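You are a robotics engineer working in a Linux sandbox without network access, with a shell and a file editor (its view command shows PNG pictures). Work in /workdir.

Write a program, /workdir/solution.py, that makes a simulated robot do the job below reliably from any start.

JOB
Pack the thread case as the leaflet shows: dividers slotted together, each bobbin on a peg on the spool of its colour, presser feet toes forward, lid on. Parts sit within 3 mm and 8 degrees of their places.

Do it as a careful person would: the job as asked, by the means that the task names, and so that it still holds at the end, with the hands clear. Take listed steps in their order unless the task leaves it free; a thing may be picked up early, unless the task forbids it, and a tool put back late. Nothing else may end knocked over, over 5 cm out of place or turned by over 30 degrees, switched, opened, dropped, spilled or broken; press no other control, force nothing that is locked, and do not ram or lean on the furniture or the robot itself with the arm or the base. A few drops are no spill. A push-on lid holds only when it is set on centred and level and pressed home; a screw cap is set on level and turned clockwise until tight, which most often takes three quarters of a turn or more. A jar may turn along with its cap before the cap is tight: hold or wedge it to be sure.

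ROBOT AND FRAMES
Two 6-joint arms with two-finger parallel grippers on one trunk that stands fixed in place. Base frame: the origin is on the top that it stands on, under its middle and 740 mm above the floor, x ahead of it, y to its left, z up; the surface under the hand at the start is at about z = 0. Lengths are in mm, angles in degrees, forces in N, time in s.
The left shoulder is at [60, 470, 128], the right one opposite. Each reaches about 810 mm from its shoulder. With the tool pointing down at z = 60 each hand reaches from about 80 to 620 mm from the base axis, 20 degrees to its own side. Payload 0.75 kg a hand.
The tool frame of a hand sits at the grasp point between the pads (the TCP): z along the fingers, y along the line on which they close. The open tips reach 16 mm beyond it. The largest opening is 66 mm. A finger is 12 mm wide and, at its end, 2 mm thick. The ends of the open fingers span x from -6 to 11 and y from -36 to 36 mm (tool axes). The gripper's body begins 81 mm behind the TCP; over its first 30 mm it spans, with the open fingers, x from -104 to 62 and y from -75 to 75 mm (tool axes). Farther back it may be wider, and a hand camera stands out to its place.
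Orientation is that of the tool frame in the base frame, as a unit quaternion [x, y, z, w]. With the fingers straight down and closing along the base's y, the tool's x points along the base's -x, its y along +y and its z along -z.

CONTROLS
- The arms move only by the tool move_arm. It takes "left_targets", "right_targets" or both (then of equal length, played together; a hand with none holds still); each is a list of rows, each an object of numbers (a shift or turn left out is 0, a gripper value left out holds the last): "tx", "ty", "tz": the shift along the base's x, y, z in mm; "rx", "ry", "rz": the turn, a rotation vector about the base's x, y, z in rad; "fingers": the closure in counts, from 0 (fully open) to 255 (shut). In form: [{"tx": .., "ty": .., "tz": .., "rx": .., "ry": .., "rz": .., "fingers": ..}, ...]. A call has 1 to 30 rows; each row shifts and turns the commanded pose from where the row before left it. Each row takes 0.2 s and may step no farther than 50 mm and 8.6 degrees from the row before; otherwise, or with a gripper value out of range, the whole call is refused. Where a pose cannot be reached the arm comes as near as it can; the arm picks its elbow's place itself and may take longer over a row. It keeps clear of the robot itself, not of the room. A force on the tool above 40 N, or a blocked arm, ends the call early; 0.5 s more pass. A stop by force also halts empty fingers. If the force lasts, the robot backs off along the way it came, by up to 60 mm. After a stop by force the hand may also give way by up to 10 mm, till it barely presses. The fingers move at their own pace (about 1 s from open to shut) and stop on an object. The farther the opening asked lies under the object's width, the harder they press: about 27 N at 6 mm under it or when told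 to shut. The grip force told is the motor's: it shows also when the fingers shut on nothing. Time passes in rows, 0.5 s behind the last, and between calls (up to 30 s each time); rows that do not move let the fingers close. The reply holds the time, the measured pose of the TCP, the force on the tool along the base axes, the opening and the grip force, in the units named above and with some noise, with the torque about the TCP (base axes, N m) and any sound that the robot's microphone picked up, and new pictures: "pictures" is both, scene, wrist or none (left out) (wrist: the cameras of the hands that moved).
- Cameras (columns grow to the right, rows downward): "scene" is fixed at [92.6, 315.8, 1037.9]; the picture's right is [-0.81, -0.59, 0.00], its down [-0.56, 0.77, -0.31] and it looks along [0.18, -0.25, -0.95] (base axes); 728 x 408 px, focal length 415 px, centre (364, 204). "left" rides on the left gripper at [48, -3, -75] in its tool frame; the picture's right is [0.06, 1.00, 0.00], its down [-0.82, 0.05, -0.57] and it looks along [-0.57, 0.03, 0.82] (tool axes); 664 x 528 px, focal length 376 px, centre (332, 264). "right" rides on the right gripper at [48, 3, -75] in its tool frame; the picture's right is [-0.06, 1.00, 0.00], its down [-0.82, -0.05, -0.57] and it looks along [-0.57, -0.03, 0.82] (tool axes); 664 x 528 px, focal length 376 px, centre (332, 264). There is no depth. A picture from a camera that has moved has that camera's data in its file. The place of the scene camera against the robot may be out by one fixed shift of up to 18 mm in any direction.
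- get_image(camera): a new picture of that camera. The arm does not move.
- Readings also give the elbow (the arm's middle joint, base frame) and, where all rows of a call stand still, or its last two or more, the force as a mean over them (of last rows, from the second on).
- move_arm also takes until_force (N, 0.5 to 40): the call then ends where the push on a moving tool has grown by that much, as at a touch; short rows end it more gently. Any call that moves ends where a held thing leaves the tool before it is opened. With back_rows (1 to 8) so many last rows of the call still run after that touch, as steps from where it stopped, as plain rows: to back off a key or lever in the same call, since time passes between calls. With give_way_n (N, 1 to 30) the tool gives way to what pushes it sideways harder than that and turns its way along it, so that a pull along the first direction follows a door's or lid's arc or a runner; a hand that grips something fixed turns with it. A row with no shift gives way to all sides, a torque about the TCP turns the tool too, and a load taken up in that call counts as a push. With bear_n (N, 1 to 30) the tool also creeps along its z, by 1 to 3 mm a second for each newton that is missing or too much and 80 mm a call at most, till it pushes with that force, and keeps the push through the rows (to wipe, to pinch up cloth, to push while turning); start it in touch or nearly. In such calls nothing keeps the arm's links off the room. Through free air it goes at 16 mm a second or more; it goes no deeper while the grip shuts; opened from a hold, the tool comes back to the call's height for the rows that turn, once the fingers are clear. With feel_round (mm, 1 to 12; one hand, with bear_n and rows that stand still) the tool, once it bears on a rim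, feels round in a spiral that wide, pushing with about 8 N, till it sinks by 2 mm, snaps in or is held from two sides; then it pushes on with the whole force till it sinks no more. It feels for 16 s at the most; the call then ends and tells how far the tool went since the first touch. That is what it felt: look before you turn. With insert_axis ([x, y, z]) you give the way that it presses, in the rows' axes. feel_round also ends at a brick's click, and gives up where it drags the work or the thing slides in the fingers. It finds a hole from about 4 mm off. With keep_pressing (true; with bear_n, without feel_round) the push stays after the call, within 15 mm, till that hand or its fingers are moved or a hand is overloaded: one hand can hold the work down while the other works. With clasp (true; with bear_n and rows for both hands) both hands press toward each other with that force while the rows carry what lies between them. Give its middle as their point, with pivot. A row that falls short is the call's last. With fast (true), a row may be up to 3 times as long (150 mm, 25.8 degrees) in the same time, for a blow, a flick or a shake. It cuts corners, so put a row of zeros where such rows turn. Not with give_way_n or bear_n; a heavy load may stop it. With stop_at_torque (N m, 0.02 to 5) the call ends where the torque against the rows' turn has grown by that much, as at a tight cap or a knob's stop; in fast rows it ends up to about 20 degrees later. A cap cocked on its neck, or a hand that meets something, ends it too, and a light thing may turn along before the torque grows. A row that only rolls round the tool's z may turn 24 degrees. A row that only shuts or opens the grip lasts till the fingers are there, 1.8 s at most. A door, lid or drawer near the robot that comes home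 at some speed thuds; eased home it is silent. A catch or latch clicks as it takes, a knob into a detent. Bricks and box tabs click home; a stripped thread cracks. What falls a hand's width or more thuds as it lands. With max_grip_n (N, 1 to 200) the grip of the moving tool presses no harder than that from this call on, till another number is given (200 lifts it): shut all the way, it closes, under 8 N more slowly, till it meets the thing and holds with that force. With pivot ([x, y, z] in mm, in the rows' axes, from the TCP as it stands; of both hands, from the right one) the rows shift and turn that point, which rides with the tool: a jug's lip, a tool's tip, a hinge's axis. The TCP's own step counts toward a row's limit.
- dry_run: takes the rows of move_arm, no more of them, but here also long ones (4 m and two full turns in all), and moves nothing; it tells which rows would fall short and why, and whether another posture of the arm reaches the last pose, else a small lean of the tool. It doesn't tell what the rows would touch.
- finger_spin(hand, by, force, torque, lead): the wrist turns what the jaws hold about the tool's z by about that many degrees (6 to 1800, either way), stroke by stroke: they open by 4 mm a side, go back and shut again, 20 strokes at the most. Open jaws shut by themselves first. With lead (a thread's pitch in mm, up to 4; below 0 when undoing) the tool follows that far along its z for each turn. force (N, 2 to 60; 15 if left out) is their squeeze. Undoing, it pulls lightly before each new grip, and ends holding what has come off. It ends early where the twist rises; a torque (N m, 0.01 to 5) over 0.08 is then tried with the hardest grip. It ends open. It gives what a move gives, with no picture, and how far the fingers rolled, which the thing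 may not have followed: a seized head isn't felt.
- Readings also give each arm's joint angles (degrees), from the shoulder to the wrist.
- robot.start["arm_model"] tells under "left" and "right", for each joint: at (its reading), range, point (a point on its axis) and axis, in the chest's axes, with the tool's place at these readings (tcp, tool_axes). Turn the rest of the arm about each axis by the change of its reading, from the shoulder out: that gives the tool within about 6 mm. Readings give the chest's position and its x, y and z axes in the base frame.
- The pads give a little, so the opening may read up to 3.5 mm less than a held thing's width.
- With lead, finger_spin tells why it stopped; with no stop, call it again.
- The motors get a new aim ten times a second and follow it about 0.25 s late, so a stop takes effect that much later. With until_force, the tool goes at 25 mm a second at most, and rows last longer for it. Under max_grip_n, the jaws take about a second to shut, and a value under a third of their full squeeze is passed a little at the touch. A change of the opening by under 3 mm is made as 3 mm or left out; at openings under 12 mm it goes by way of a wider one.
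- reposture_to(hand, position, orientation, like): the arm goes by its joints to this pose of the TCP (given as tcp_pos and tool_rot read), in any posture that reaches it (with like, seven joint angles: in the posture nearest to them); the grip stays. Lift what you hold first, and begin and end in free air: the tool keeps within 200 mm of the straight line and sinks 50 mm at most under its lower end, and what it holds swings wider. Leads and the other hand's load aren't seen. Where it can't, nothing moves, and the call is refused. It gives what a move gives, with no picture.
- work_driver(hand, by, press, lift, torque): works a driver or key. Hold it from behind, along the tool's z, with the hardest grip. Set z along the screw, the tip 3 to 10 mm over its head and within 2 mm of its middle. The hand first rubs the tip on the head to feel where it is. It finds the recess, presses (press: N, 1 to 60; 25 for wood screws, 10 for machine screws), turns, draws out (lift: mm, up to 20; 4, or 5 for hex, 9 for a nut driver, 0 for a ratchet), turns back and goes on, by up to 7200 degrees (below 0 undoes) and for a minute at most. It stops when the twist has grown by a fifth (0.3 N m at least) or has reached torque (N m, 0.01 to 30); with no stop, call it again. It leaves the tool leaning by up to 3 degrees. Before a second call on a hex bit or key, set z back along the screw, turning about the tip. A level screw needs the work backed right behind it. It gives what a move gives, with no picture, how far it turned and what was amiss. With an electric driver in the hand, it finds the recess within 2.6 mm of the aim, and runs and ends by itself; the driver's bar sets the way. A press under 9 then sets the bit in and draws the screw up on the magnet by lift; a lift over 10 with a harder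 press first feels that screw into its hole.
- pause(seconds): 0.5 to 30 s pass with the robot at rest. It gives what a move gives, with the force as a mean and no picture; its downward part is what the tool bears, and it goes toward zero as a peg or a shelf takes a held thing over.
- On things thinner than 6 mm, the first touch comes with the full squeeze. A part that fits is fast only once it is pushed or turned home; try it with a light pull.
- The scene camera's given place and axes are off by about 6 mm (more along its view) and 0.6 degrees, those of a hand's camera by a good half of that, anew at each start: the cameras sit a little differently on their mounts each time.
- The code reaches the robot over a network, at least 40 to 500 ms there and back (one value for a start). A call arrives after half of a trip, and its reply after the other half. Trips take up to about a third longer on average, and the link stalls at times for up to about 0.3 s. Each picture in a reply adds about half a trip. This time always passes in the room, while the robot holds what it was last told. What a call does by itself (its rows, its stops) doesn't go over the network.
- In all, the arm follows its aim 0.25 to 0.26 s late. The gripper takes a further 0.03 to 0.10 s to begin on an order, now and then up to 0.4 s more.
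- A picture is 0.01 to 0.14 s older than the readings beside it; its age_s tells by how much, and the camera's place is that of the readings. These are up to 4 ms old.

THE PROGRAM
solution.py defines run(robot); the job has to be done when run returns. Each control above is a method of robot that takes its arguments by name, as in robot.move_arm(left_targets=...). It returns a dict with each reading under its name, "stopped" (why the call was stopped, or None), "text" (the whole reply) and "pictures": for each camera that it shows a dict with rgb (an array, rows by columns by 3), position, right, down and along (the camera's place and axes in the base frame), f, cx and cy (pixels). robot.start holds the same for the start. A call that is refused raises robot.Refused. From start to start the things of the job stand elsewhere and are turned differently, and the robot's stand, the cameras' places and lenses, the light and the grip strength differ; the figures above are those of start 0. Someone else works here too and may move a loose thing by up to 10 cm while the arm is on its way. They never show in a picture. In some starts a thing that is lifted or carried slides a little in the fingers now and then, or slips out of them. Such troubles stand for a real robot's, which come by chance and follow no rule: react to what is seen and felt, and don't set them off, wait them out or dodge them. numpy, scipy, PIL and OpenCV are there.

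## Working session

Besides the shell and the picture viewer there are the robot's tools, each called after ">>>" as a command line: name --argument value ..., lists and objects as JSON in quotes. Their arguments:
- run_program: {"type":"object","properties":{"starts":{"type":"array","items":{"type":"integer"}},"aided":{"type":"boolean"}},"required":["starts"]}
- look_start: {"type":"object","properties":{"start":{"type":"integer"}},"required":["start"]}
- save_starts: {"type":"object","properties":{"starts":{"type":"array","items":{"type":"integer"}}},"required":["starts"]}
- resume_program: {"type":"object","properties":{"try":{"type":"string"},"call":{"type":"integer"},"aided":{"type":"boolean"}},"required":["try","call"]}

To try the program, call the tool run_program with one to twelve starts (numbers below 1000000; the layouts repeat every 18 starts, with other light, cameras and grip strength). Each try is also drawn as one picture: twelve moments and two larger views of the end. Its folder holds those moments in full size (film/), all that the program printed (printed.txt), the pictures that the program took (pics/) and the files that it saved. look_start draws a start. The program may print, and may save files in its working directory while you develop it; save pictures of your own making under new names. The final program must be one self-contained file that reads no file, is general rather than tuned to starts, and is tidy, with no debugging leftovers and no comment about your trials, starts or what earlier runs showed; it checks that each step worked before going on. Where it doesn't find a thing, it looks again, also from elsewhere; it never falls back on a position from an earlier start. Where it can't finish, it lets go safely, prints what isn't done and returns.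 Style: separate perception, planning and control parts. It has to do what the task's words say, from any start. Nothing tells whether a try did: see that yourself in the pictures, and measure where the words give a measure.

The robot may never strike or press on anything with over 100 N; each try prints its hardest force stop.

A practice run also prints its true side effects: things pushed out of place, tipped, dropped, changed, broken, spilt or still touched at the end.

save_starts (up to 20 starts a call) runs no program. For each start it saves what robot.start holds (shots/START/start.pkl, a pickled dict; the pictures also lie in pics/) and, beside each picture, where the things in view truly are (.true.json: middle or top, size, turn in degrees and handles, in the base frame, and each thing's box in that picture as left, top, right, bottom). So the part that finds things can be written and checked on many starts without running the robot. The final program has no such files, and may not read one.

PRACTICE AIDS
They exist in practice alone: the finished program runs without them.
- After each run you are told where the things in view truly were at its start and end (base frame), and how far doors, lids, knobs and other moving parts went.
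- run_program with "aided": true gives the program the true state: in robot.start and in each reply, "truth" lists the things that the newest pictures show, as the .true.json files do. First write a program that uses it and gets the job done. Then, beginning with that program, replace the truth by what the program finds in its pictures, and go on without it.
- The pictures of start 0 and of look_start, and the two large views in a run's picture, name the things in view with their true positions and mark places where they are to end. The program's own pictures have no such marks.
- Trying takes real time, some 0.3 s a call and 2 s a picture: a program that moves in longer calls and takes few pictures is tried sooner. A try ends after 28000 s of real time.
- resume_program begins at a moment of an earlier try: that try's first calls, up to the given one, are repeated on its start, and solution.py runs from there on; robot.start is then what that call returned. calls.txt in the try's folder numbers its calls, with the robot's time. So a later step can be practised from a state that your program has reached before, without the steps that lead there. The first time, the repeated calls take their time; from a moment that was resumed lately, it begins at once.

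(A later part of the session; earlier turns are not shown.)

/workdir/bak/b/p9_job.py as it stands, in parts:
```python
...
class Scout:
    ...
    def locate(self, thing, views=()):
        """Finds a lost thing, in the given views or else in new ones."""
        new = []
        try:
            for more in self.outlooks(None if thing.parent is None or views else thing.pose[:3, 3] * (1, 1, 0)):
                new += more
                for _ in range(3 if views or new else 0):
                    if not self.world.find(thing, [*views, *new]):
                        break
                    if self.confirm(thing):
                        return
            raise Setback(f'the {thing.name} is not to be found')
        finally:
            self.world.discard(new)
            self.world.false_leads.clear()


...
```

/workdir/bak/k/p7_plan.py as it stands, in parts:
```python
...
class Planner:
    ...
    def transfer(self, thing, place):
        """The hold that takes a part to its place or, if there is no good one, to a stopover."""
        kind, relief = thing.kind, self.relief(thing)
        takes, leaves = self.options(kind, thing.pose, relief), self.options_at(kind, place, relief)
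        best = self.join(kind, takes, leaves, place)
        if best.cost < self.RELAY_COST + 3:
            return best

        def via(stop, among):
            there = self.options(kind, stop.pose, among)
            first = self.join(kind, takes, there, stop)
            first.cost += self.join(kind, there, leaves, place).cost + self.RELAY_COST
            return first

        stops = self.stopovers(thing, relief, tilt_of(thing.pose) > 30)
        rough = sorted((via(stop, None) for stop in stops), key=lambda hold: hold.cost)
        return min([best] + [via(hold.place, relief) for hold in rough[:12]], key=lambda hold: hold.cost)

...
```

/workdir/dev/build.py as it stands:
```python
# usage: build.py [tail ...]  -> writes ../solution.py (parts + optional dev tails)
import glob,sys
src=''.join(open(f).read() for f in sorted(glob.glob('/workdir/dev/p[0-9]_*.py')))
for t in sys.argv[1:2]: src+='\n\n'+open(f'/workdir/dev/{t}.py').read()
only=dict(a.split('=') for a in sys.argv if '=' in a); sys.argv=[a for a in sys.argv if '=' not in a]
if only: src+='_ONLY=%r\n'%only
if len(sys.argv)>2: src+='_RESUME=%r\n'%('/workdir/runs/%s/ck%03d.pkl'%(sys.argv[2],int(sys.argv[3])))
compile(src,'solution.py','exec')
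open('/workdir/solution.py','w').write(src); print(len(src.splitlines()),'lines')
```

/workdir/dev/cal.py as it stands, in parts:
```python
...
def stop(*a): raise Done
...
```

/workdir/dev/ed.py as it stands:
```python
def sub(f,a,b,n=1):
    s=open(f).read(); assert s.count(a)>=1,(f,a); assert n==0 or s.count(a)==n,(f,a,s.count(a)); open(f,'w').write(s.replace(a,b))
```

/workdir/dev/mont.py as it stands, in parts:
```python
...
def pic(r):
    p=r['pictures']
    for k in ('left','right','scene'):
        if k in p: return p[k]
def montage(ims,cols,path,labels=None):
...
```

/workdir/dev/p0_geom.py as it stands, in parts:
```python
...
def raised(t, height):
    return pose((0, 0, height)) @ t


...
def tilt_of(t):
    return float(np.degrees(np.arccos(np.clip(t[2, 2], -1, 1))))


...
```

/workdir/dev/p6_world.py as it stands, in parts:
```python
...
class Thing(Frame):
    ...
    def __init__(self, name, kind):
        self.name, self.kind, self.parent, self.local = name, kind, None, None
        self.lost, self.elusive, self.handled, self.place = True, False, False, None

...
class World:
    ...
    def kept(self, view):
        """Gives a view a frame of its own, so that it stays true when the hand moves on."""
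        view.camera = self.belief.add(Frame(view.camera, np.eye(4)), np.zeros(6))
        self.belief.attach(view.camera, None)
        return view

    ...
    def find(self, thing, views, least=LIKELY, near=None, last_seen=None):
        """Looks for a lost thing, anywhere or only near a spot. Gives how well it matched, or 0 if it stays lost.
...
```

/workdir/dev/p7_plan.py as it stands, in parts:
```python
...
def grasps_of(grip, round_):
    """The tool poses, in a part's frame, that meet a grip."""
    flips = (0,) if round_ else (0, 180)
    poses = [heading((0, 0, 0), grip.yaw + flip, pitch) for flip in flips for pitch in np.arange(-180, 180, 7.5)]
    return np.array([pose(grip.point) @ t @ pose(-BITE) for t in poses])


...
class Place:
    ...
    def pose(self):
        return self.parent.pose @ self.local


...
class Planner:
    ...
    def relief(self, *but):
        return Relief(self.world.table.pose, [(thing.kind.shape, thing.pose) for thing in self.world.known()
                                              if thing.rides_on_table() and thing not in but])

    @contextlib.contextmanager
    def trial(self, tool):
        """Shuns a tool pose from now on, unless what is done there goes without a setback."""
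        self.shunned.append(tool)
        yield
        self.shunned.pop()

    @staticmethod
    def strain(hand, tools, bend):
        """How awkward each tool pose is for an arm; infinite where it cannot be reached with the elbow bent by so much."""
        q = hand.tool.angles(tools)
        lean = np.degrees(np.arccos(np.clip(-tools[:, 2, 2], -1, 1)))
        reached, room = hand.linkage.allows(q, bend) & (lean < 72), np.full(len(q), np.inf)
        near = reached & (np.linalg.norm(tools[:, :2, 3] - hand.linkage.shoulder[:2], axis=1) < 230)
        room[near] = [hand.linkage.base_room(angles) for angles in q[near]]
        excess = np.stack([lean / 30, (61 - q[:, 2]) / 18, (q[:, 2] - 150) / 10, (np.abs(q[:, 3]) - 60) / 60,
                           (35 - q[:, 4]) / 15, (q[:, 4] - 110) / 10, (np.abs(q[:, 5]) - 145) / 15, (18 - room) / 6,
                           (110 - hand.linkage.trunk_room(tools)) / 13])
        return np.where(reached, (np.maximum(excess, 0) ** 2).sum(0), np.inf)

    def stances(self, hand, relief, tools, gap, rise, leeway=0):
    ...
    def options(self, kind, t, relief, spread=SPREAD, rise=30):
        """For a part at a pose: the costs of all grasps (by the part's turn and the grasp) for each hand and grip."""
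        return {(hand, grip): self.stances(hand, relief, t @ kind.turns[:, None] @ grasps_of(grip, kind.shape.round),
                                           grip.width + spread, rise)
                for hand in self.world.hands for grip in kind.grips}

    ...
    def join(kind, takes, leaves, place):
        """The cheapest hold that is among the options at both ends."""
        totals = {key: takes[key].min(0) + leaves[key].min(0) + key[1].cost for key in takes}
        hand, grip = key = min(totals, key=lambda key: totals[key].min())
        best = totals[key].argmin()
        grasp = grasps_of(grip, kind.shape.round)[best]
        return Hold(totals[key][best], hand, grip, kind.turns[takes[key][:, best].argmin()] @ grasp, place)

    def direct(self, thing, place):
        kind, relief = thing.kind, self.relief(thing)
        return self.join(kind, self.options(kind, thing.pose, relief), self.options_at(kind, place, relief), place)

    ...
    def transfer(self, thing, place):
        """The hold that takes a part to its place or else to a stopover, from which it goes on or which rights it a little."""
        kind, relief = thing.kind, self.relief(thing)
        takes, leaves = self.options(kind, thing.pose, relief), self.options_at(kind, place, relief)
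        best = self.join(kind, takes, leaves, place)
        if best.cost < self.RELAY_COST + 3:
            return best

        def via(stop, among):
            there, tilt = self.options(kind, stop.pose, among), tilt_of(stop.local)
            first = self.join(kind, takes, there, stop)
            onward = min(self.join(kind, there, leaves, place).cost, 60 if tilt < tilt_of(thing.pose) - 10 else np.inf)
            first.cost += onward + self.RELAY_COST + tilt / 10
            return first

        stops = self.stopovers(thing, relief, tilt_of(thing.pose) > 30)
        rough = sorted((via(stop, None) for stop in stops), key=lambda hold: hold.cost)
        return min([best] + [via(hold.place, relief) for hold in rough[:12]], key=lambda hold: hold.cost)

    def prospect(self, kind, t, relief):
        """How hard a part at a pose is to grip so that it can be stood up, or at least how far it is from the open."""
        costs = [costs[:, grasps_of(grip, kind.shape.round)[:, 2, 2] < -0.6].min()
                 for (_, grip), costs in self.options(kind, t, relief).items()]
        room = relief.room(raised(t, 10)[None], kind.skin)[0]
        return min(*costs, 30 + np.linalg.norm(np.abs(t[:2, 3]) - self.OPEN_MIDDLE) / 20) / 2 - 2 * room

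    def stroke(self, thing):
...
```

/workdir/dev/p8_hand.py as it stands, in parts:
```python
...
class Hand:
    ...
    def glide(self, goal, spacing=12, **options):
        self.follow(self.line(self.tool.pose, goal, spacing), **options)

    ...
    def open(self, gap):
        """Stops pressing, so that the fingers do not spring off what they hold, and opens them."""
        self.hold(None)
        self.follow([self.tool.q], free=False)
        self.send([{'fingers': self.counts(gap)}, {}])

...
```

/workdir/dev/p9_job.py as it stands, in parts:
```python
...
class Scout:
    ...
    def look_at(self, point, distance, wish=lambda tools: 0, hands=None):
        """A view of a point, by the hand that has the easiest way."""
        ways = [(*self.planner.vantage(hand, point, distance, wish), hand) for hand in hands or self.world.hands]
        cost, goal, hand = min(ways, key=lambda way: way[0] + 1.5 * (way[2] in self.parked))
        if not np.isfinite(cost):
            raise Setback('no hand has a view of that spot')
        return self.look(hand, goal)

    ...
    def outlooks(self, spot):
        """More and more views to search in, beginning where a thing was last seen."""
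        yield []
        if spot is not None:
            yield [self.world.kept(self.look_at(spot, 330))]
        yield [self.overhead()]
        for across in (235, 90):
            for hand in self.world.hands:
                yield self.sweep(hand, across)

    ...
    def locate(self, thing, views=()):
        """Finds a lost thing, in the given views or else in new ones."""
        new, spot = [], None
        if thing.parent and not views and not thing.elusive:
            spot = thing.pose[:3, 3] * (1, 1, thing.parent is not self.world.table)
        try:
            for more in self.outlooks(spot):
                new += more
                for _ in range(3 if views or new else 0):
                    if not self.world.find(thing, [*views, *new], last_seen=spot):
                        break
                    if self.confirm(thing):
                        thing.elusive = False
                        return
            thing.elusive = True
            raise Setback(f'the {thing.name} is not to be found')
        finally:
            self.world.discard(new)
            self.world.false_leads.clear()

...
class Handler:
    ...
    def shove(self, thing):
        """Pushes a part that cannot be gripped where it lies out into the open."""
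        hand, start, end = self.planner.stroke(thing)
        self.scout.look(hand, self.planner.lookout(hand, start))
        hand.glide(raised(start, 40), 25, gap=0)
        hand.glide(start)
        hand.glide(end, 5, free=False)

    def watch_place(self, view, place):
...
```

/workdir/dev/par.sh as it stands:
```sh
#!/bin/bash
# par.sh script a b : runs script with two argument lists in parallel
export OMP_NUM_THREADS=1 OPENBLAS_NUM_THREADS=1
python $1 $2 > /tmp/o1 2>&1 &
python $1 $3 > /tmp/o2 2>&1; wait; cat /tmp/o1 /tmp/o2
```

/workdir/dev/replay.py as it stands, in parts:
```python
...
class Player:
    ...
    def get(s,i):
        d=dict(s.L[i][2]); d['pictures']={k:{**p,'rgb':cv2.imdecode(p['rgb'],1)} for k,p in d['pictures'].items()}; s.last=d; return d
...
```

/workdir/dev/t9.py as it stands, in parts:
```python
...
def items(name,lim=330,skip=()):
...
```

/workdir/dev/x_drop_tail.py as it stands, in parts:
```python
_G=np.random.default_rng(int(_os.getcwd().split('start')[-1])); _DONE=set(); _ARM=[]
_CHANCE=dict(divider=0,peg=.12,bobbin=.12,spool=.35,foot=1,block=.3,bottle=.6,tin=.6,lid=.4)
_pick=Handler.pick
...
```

```bash
cd /workdir/dev; cat > t.py <<'E'
from replay import *
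ims=[];L=[]
for run,ns in (('037_start203',range(72,93)),('037_start208',range(60,92)),('037_start211',range(64,90)),('037_start200',range(72,98))):
    p=Player(run)
    for n in ns:
        d=p.get(n)
        if not d['pictures'] or 'scene' in d['pictures']: continue
        T=[t for t in d.get('truth') or [] if 'gold' in t['name']]
        if T: c=np.array(T[0]['centre'])
        else: continue
        P=pic(d); v=c-P['position']; z=v@P['along']; u=np.array([v@P['right'],v@P['down']])/z*P['f']+(P['cx'],P['cy'])
        if not(20<u[0]<640 and 20<u[1]<510): continue
        r=45/z*P['f']; k=80/r
        ims.append(cv2.warpAffine(P['rgb'],np.array([[k,0,80-u[0]*k],[0,k,80-u[1]*k]]),(160,160),flags=cv2.INTER_CUBIC)); L.append(run[-3:]+':%d'%n)
montage(ims,8,'/workdir/v/a.png',L)
E
python t.py; sed -n 1,24p p2_parts.py | grep -n "GOLD\|STEEL"; sed -n '/^def tone_of/,/^def uncovered/p' p5_search.py p3_edges.py | head -120
```

```text
8:WHITE, STEEL, BLACK, GOLD = (207, 204, 192), (192, 187, 174), (48, 48, 46), (172, 128, 45)
def tone_of(colour):
    """Colours are compared as logarithms, in which a change of light is a shift."""
    return np.log(np.maximum(colour, 0) + 14)


class View:
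    """One picture, with the part of it that the robot's own fingers leave free."""

    def __init__(self, picture, camera):
        self.camera = camera
        self.rgb = cv2.GaussianBlur(picture['rgb'].astype(np.float32), (0, 0), 0.6)
        self.f = picture['f']
        self.centre = np.array([picture['cx'], picture['cy']]) - 0.5
        self.free = np.zeros(self.rgb.shape[:2], np.uint8)
        self.free[2:-2, 2:-2] = 1

    def busy(self):
        """From 0 where the picture is plain to 1 where it is full of edges."""
        light = cv2.GaussianBlur(tone_of(self.rgb.mean(2)), (0, 0), 0.7)
        slope = np.minimum(np.hypot(*np.gradient(light)), 0.05)
        return np.clip((cv2.GaussianBlur(slope, (0, 0), 2) - 0.008) / 0.02, 0, 1)

    def project(self, points):
        return points[..., :2] / np.maximum(points[..., 2:], 1e-3) * self.f + self.centre

    def rays(self, pixels):
        flat = (np.asarray(pixels, float) - self.centre) / self.f
        return np.concatenate([flat, np.ones_like(flat[..., :1])], -1)

    def read(self, image, pixels):
        grid = np.asarray(pixels, np.float32).reshape(len(pixels), -1, 2)
        values = cv2.remap(image, grid, None, cv2.INTER_LINEAR, borderMode=cv2.BORDER_REPLICATE)
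        return values.reshape(np.shape(pixels)[:-1] + image.shape[2:])

    def tones(self, points):
        """The log colours at which points in the camera's frame show."""
        return tone_of(self.read(self.rgb, self.project(points)))

    def shows(self, points):
        return (self.read(self.free, self.project(points)) > 0) & (points[..., 2] > 20)

    def across(self, points, tangents):
        """Unit vectors in the picture across the edges through these points."""
        way = unit(self.project(points + 0.1 * tangents) - self.project(points))
        return np.c_[-way[:, 1], way[:, 0]]


def cast_all(bodies, rays):
    """Depth, normal and colour of the first body (shape, pose in the camera) that each ray meets."""
    depth, normal = np.full(len(rays), np.inf), np.zeros((len(rays), 3))
    colour = np.tile(np.array(TABLE, float), (len(rays), 1))
    ways = unit(rays)
    for shape, t in bodies:
        near = np.flatnonzero(np.linalg.norm(np.cross(ways, apply(t, shape.middle)), axis=1) < shape.radius)
        if len(near):
            d, n, c = shape.cast(inverse(t)[:3, 3], rays[near] @ t[:3, :3])
            first = d < depth[near]
            depth[near[first]], normal[near[first]], colour[near[first]] = d[first], n[first] @ t[:3, :3].T, c[first]
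    return depth, normal, colour


def shaded(colour, normal, up):
    """Log colour of a surface that is lit from above; a zero normal is the table's."""
    lift = np.where(normal.any(1), normal @ up, 1.0)
    return tone_of(colour * (0.63 + 0.37 * np.maximum(lift[:, None], -0.3)))


def may_glare(colour, normal, rays):
    """Which surfaces need not show their own colour: a mirror, and gold that faces the camera."""
    return (colour == MIRROR).all(1) | (colour == GOLD).all(1) & ((normal * unit(rays)).sum(1) < -0.9)


def visible_edges(view, shape, t, others, up, most=320):
    """Points on the shape's visible edges, their tangents, the change of colour across them (zero if it is
    unknown) and the side that is background."""
    spacing = max(3.5 * np.linalg.norm(apply(t, shape.middle)) / view.f, shape.radius / 40)
    points, tangents, _ = shape.edges(inverse(t)[:3, 3], spacing)
    keep = view.shows(apply(t, points))
    if keep.sum() < 3:
        return [points[:0]] * 4
    points, tangents = points[keep], tangents[keep]
    seen, bodies = apply(t, points), [(shape, t)] + others
    keep = cast_all(bodies, seen / seen[:, 2:])[0] > seen[:, 2] - 0.15
    points, tangents, seen = points[keep], tangents[keep], seen[keep]
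    pixels, across = view.project(seen), view.across(seen, tangents @ t[:3, :3].T)
    (d0, n0, c0), (d1, n1, c1) = (cast_all(bodies, view.rays(pixels + s * across)) for s in (-1.2, 1.2))
    change = shaded(c1, n1, up) - shaded(c0, n0, up)
    keep = np.flatnonzero((np.linalg.norm(change, axis=1) > 0.1) | (n0.any(1) != n1.any(1)))
    change[may_glare(c0, n0, seen) | may_glare(c1, n1, seen)] = 0
    keep = keep[np.unique(np.round(pixels[keep] / 1.5), axis=0, return_index=True)[1]]
    keep = np.sort(keep)[np.linspace(0, len(keep) - 1, min(most, len(keep))).astype(int)]
    return points[keep], tangents[keep], change[keep], (1.0 * (d1 > 1.02 * d0) - (d0 > 1.02 * d1))[keep]


def edge_candidates(view, pixels, across, change, reach):
    """For each point, where edges cross its normal and how much each looks like the expected one."""
    offsets = np.arange(-reach - 3, reach + 4)
    along = np.c_[across[:, 1], -across[:, 0]]
    lines = pixels[:, None] + offsets[:, None] * across[:, None]
    profile = sum(view.read(view.rgb, lines + s * along[:, None]) for s in (-1.3, 0, 1.3)) / 3
    slope = np.linalg.norm(profile[:, 3:-1] - profile[:, 1:-3], axis=2)
    before, here, after = slope[:, :-2], slope[:, 1:-1], slope[:, 2:]
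    where = offsets[3:-3] + 0.5 * (after - before) / np.maximum(2 * here - before - after, 1e-3)
    logs = tone_of(profile)
    step = logs[:, 5:-1] - logs[:, 1:-5]
    light, wanted_light = step.mean(2), change.mean(1)[:, None]
    hue, wanted_hue = step - light[..., None], (change - wanted_light)[:, None]
    misfit = ((light - wanted_light) / (0.15 + 0.5 * np.abs(wanted_light))) ** 2 \
        + ((hue - wanted_hue) ** 2).sum(2) / (0.07 + 0.45 * np.linalg.norm(wanted_hue, axis=2)) ** 2
    size = (step ** 2).sum(2)
    weight = size / (size + 0.08 ** 2) * (0.12 + 0.88 * np.exp(-misfit / 2 * change.any(1)[:, None]))
    weight *= (here >= before) & (here > after) & (view.read(view.free, lines[:, 3:-3]) > 0)
    best = np.argsort(-weight, axis=1)[:, :2 + reach // 5]
    weight = np.take_along_axis(weight, best, 1)
    return np.where(weight > 0, np.take_along_axis(where, best, 1), 1e3), weight


def edge_slopes(view, t, points, across):
    """How far each edge point moves across its edge, in pixels, for a step of the body."""
```

View /workdir/v/a.png

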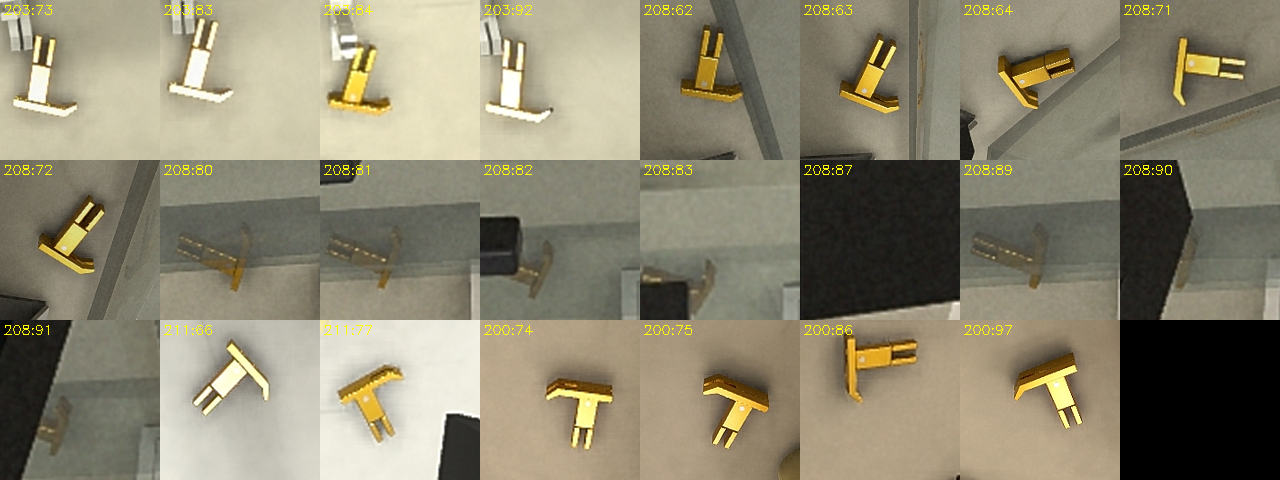

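```bash
cd /workdir/dev; sed -i "s/L.append(run\[-3:\]+':%d'%n)/L.append(run[-3:]+':%d'%n); print(L[-1],round(np.degrees(np.arccos(-unit(v)[2]))),end='; ')/" t.py; python t.py; echo; sed -n '/^class Stencil/,/^def uncovered/p' p5_search.py | head -75
```

```text
203:73 10; 203:83 12; 203:84 29; 203:92 13; 208:62 29; 208:63 30; 208:64 46; 208:71 5; 208:72 31; 208:80 26; 208:81 30; 208:82 44; 208:83 53; 208:87 54; 208:89 36; 208:90 38; 208:91 48; 211:66 14; 211:77 26; 200:74 28; 200:75 33; 200:86 20; 200:97 32; 
class Stencil:
    """How a group of bodies (shape, pose in the group) should look: points on and around it, with their colours."""

    def __init__(self, view, group, t, up, others=(), count=350):
        bodies = [(shape, t @ local) for shape, local in group]
        corners = view.project(np.vstack([apply(at, shape.hull) for shape, at in bodies]))
        low, high = np.clip(corners.min(0), -200, 900), np.clip(corners.max(0), -200, 900)
        step = max(np.sqrt(np.prod(high - low) / count), 0.9)
        grid = np.stack(np.meshgrid(*(np.arange(a - 3 * step, b + 3 * step, step) for a, b in zip(low, high))), -1)
        rays = view.rays(grid.reshape(-1, 2))
        depth, normal, colour = cast_all(bodies, rays)
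        away, nearest = ndimage.distance_transform_edt(np.isinf(depth).reshape(grid.shape[:2]), return_indices=True)
        away, nearest = away.ravel(), np.ravel_multi_index(np.maximum(nearest, 0), grid.shape[:2]).ravel()
        behind, facing, backdrop = cast_all(others, rays)
        keep = ((away == 0) | ((away * step > 1.3) & (away < 3))) & (behind > depth[nearest] - 1)
        self.view, self.inside = view, away[keep] == 0
        self.points = apply(inverse(t), rays[keep] * depth[nearest[keep], None])
        self.tones = shaded(colour, normal, up)[nearest[keep]]
        self.backdrop = shaded(backdrop, facing, up)[keep]
        _, which, counts = np.unique(colour[nearest[keep]].sum(1), return_inverse=True, return_counts=True)
        self.contrast = 1 - likeness(self.tones, self.backdrop)
        self.weight = (0.1 + self.contrast) / np.sqrt(counts[which] + 10)
        self.size = step * np.sqrt((away == 0).sum())
        self.open = self.inside.sum() / max((away == 0).sum(), 1)
        self.near = np.linalg.norm(t[:3, 3]) < 300
        self.pale = 1 - self.contrast[self.inside].sum() / max(self.inside.sum(), 1)
        index, n = np.where(keep, np.cumsum(keep) - 1, -1).reshape(grid.shape[:2]), 1 + (step < 1.5)
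        pairs = np.c_[[index[n:].ravel(), index[:-n].ravel()], [index[:, n:].ravel(), index[:, :-n].ravel()]]
        self.pairs = pairs[:, pairs.min(0) >= 0]
        self.breaks = np.linalg.norm(np.subtract(*normal[keep][self.pairs]), axis=1) > 0.7

    def figure(self, tones, shown):
        """How much more the light changes between neighbouring points across an edge than between others."""
        light, both = tones.mean(2), shown[:, self.pairs[0]] & shown[:, self.pairs[1]]
        change = (light[:, self.pairs[0]] - light[:, self.pairs[1]]) ** 2
        change /= change + 0.07 ** 2
        across, along = ((change * which).sum(1) / (which.sum(1) + 3) for which in (both & self.breaks, both & ~self.breaks))
        return across - along

    def shadow(self, tones, shown):
        """How much the gripper's shadow dims the surroundings."""
        dimming = (tones - self.backdrop).mean(2)
        trust = likeness(tones - np.clip(dimming, -0.5, 0)[..., None], self.backdrop) \
            * np.exp(2 * (self.backdrop - PLAIN).mean(1))
        trust *= shown & ~self.inside
        return np.clip((trust * dimming).sum(1) / (trust.sum(1) + 3), -0.6, 0)

    def scores(self, poses):
        """For each pose in the camera: the match (1 at best, 0 or less for none), and how much the view counts."""
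        if self.inside.sum() < 4:
            return np.zeros((2, len(poses)))
        seen = self.points @ poses[:, :3, :3].transpose(0, 2, 1) + poses[:, None, :3, 3]
        tones, shown = self.view.tones(seen), self.view.shows(seen)
        if self.near:
            tones = tones - self.shadow(tones, shown)[:, None, None]
        alike, plain = likeness(tones, self.tones), likeness(tones, self.backdrop)
        inner, outer = shown * self.weight * self.inside, shown * self.weight * ~self.inside
        match = (inner * (alike - np.maximum(plain, 0.15))).sum(1) / (inner @ np.minimum(self.contrast, 0.85) + 1e-3)
        spill = (outer * np.maximum(alike - plain, 0)).sum(1) / (outer @ self.contrast + 1e-3)
        share = self.open * (shown & self.inside).sum(1) / self.inside.sum()
        match -= 1.2 * spill
        if self.pale > 0.35:
            match = 0.5 * match + self.figure(tones, shown)
        return np.array([match, share ** 2 * min(self.size, 40)])


def favour(view, shape, old, new, up, others):
    """Compares two poses of a body where their outlines differ: from -1 if the colours speak for the old, to 1 for the new.

    Gives None if they look the same.
    """
    corners = view.project(np.vstack([apply(t, shape.hull) for t in (old, new)]))
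    low, high = np.maximum(corners.min(0), 0), np.minimum(corners.max(0), view.free.shape[::-1])
    step = max(np.sqrt(abs(np.prod(high - low)) / 20000), 1.2)
    grid = np.stack(np.meshgrid(*(np.arange(a, max(a, b) + step, step) for a, b in zip(low, high))), -1)
```

```bash
cd /workdir/dev; cat > t.py <<'E'
from ed import sub
f='p7_plan.py'
sub(f,'''            onward = min(self.join(kind, there, leaves, place).cost, 60 if tilt < tilt_of(thing.pose) - 10 else np.inf)
            first.cost += onward + self.RELAY_COST + tilt / 10
''','''            onward = min(self.join(kind, there, leaves, place).cost, 40 + self.righting(kind, there))
            first.cost += onward + self.RELAY_COST + tilt_of(stop.local) / 10
''')
sub(f,"            there, tilt = self.options(kind, stop.pose, among), tilt_of(stop.local)\n","            there = self.options(kind, stop.pose, among)\n")
sub(f,'''        """The hold that takes a part to its place or else to a stopover, from which it goes on or which rights it a little."""''',
'''        """The hold that takes a part to its place or, if there is no good one, to a stopover."""''')
sub(f,'''    def prospect(self, kind, t, relief):
        """How hard a part at a pose is to grip so that it can be stood up, or at least how far it is from the open."""
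        costs = [costs[:, grasps_of(grip, kind.shape.round)[:, 2, 2] < -0.6].min()
                 for (_, grip), costs in self.options(kind, t, relief).items()]
        room = relief.room(raised(t, 10)[None], kind.skin)[0]
        return min(*costs, 30 + np.linalg.norm(np.abs(t[:2, 3]) - self.OPEN_MIDDLE) / 20) / 2 - 2 * room
''','''    def prospect(self, kind, t, relief):
        """How hard a part at a pose is to take, or at least how far it is from the open."""
        remoteness = np.linalg.norm(np.abs(t[:2, 3]) - self.OPEN_MIDDLE)
        cost = min(self.righting(kind, self.options(kind, t, relief)), 30 + remoteness / 20)
        return cost / 2 - 2 * relief.room(raised(t, 10)[None], kind.skin)[0]
''')
sub(f,'''    def direct(self, thing, place):''','''    @staticmethod
    def righting(kind, takes):
        """The least cost among the options that hold a part enough from its top to stand it up."""
        return min(costs[:, grasps_of(grip, kind.shape.round)[:, 2, 2] < -0.65].min() for (_, grip), costs in takes.items())

    def direct(self, thing, place):''')
f='p9_job.py'
sub(f,'''        hand.glide(raised(start, 40), 25, gap=0)
        hand.glide(start)
        hand.glide(end, 5, free=False)
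''','''        with self.planner.trial(start), self.planner.trial(end):
            hand.glide(raised(start, 40), 25, gap=0)
            hand.glide(start)
            hand.glide(end, 5, free=False)
''')
sub(f,'''        """More and more views to search in, beginning where a thing was last seen."""
        yield []
        if spot is not None:
            yield [self.world.kept(self.look_at(spot, 330))]
''','''        """More and more views to search in. The first are of the spot where a thing was last seen, slanting against glare."""
        yield []
        for way in (1.5, -1.5) * (spot is not None):
            view = self.look_at(spot, 330, lambda tools: 6 * np.abs(tools[:, 2, 0] + 0.45) + way * tools[:, 0, 0])
            self.planner.shunned.append(view.camera.parent.pose)
            yield [self.world.kept(view)]
''')
sub(f,'''        new, spot = [], None
        if thing.parent and not views and not thing.elusive:
            spot = thing.pose[:3, 3] * (1, 1, thing.parent is not self.world.table)
        try:
            for more in self.outlooks(spot):
                new += more
                for _ in range(3 if views or new else 0):
                    if not self.world.find(thing, [*views, *new], last_seen=spot):
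''','''        new = []
        if thing.parent and not views and not thing.elusive:
            thing.last_seen = thing.pose[:3, 3] * (1, 1, thing.parent is not self.world.table)
        try:
            for more in self.outlooks(thing.last_seen):
                new += more
                for _ in range(3 if views or new else 0):
                    if not self.world.find(thing, [*views, *new], last_seen=None if thing.elusive else thing.last_seen):
''')
sub('p6_world.py',"self.lost, self.elusive, self.handled, self.place = True, False, False, None","self.lost, self.elusive, self.handled, self.last_seen, self.place = True, False, False, None, None")
E
python t.py; time ./par.sh mcf.py 0:6:foot 6:12:foot
```

```text
0 foot block 3 X [ 307. -278.] [ 260. -204.]
2 foot block 3 X [ 243. -359.] [ 271. -320.]
2 white foot 4 X [ 355. -438.] [ 302. -231.]
4 foot block 3 X [ 254. -255.] [ 334. -174.]
block 2 0
block 3 00XXX
foot 1 000000
foot 2 0011
foot 3 0000
foot 4 011X
7 foot block 3 X [ 337. -101.] [ 279. -192.]
10 foot block 3 X [ 224. -422.] [ 272. -319.]
10 gold foot 4 S [ 580. -313.] [ 580. -281.]
block 1 0
block 2 00
block 3 2XX
foot 1 0
foot 2 00000111
foot 3 001
foot 4 00011S
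real	6m17.633s
user	12m27.643s
sys	0m0.362s
```

```bash
cd /workdir/dev; cat > t.py <<'E'
from ed import sub
f='p9_job.py'
sub(f,'''        """More and more views to search in. The first are of the spot where a thing was last seen, slanting against glare."""
        yield []
        for way in (1.5, -1.5) * (spot is not None):
            view = self.look_at(spot, 330, lambda tools: 6 * np.abs(tools[:, 2, 0] + 0.45) + way * tools[:, 0, 0])
            self.planner.shunned.append(view.camera.parent.pose)
            yield [self.world.kept(view)]
''','''        """More and more views to search in, beginning where a thing was last seen. Slanting ones help against glare."""
        yield []
        for distance, slant, way in () if spot is None else ((330, 0, 0), (280, 6, 1.5), (260, 6, -1.5)):
            with contextlib.suppress(Setback):
                view = self.look_at(spot, distance, lambda tools: slant * np.abs(tools[:, 2, 0] + 0.45) + way * tools[:, 0, 0])
                yield [self.world.kept(view)]
''')
E
python t.py; awk 'length>128' p*.py; mkdir -p ../bak/l; cp p[0-9]_*.py ../bak/l/; python build.py x_drop 203=foot 208=foot 209=foot 211=foot 214=foot 215=foot "212=spool|peg|bobbin" "213=spool|peg|bobbin" "202=spool|peg|bobbin"; sed -i 's/peg=.12,bobbin=.12,spool=.35/peg=.7,bobbin=.8,spool=.1/' ../solution.py
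```

```text
    im=Image.open(glob.glob(f'/workdir/runs/{sys.argv[1]}/pics/{int(n):03d}_*.png')[0]).convert('RGB'); im.thumbnail((w,h),Image.LANCZOS); ImageDraw.Draw(im).text((4,4),n,fill='yellow'); M.paste(im,(i%c*w,i//c*h))
    for t,p in ((f'{y1:.3g}',(0,18)),(f'{y0:.3g}',(0,h-15)),(f'{x0:.3g}',(38,h-2)),(f'{x1:.3g}',(w-40,h-2)),(title,(w//3,11))): cv2.putText(im,t,p,0,.38,(0,0,0),1)
2753 lines
```

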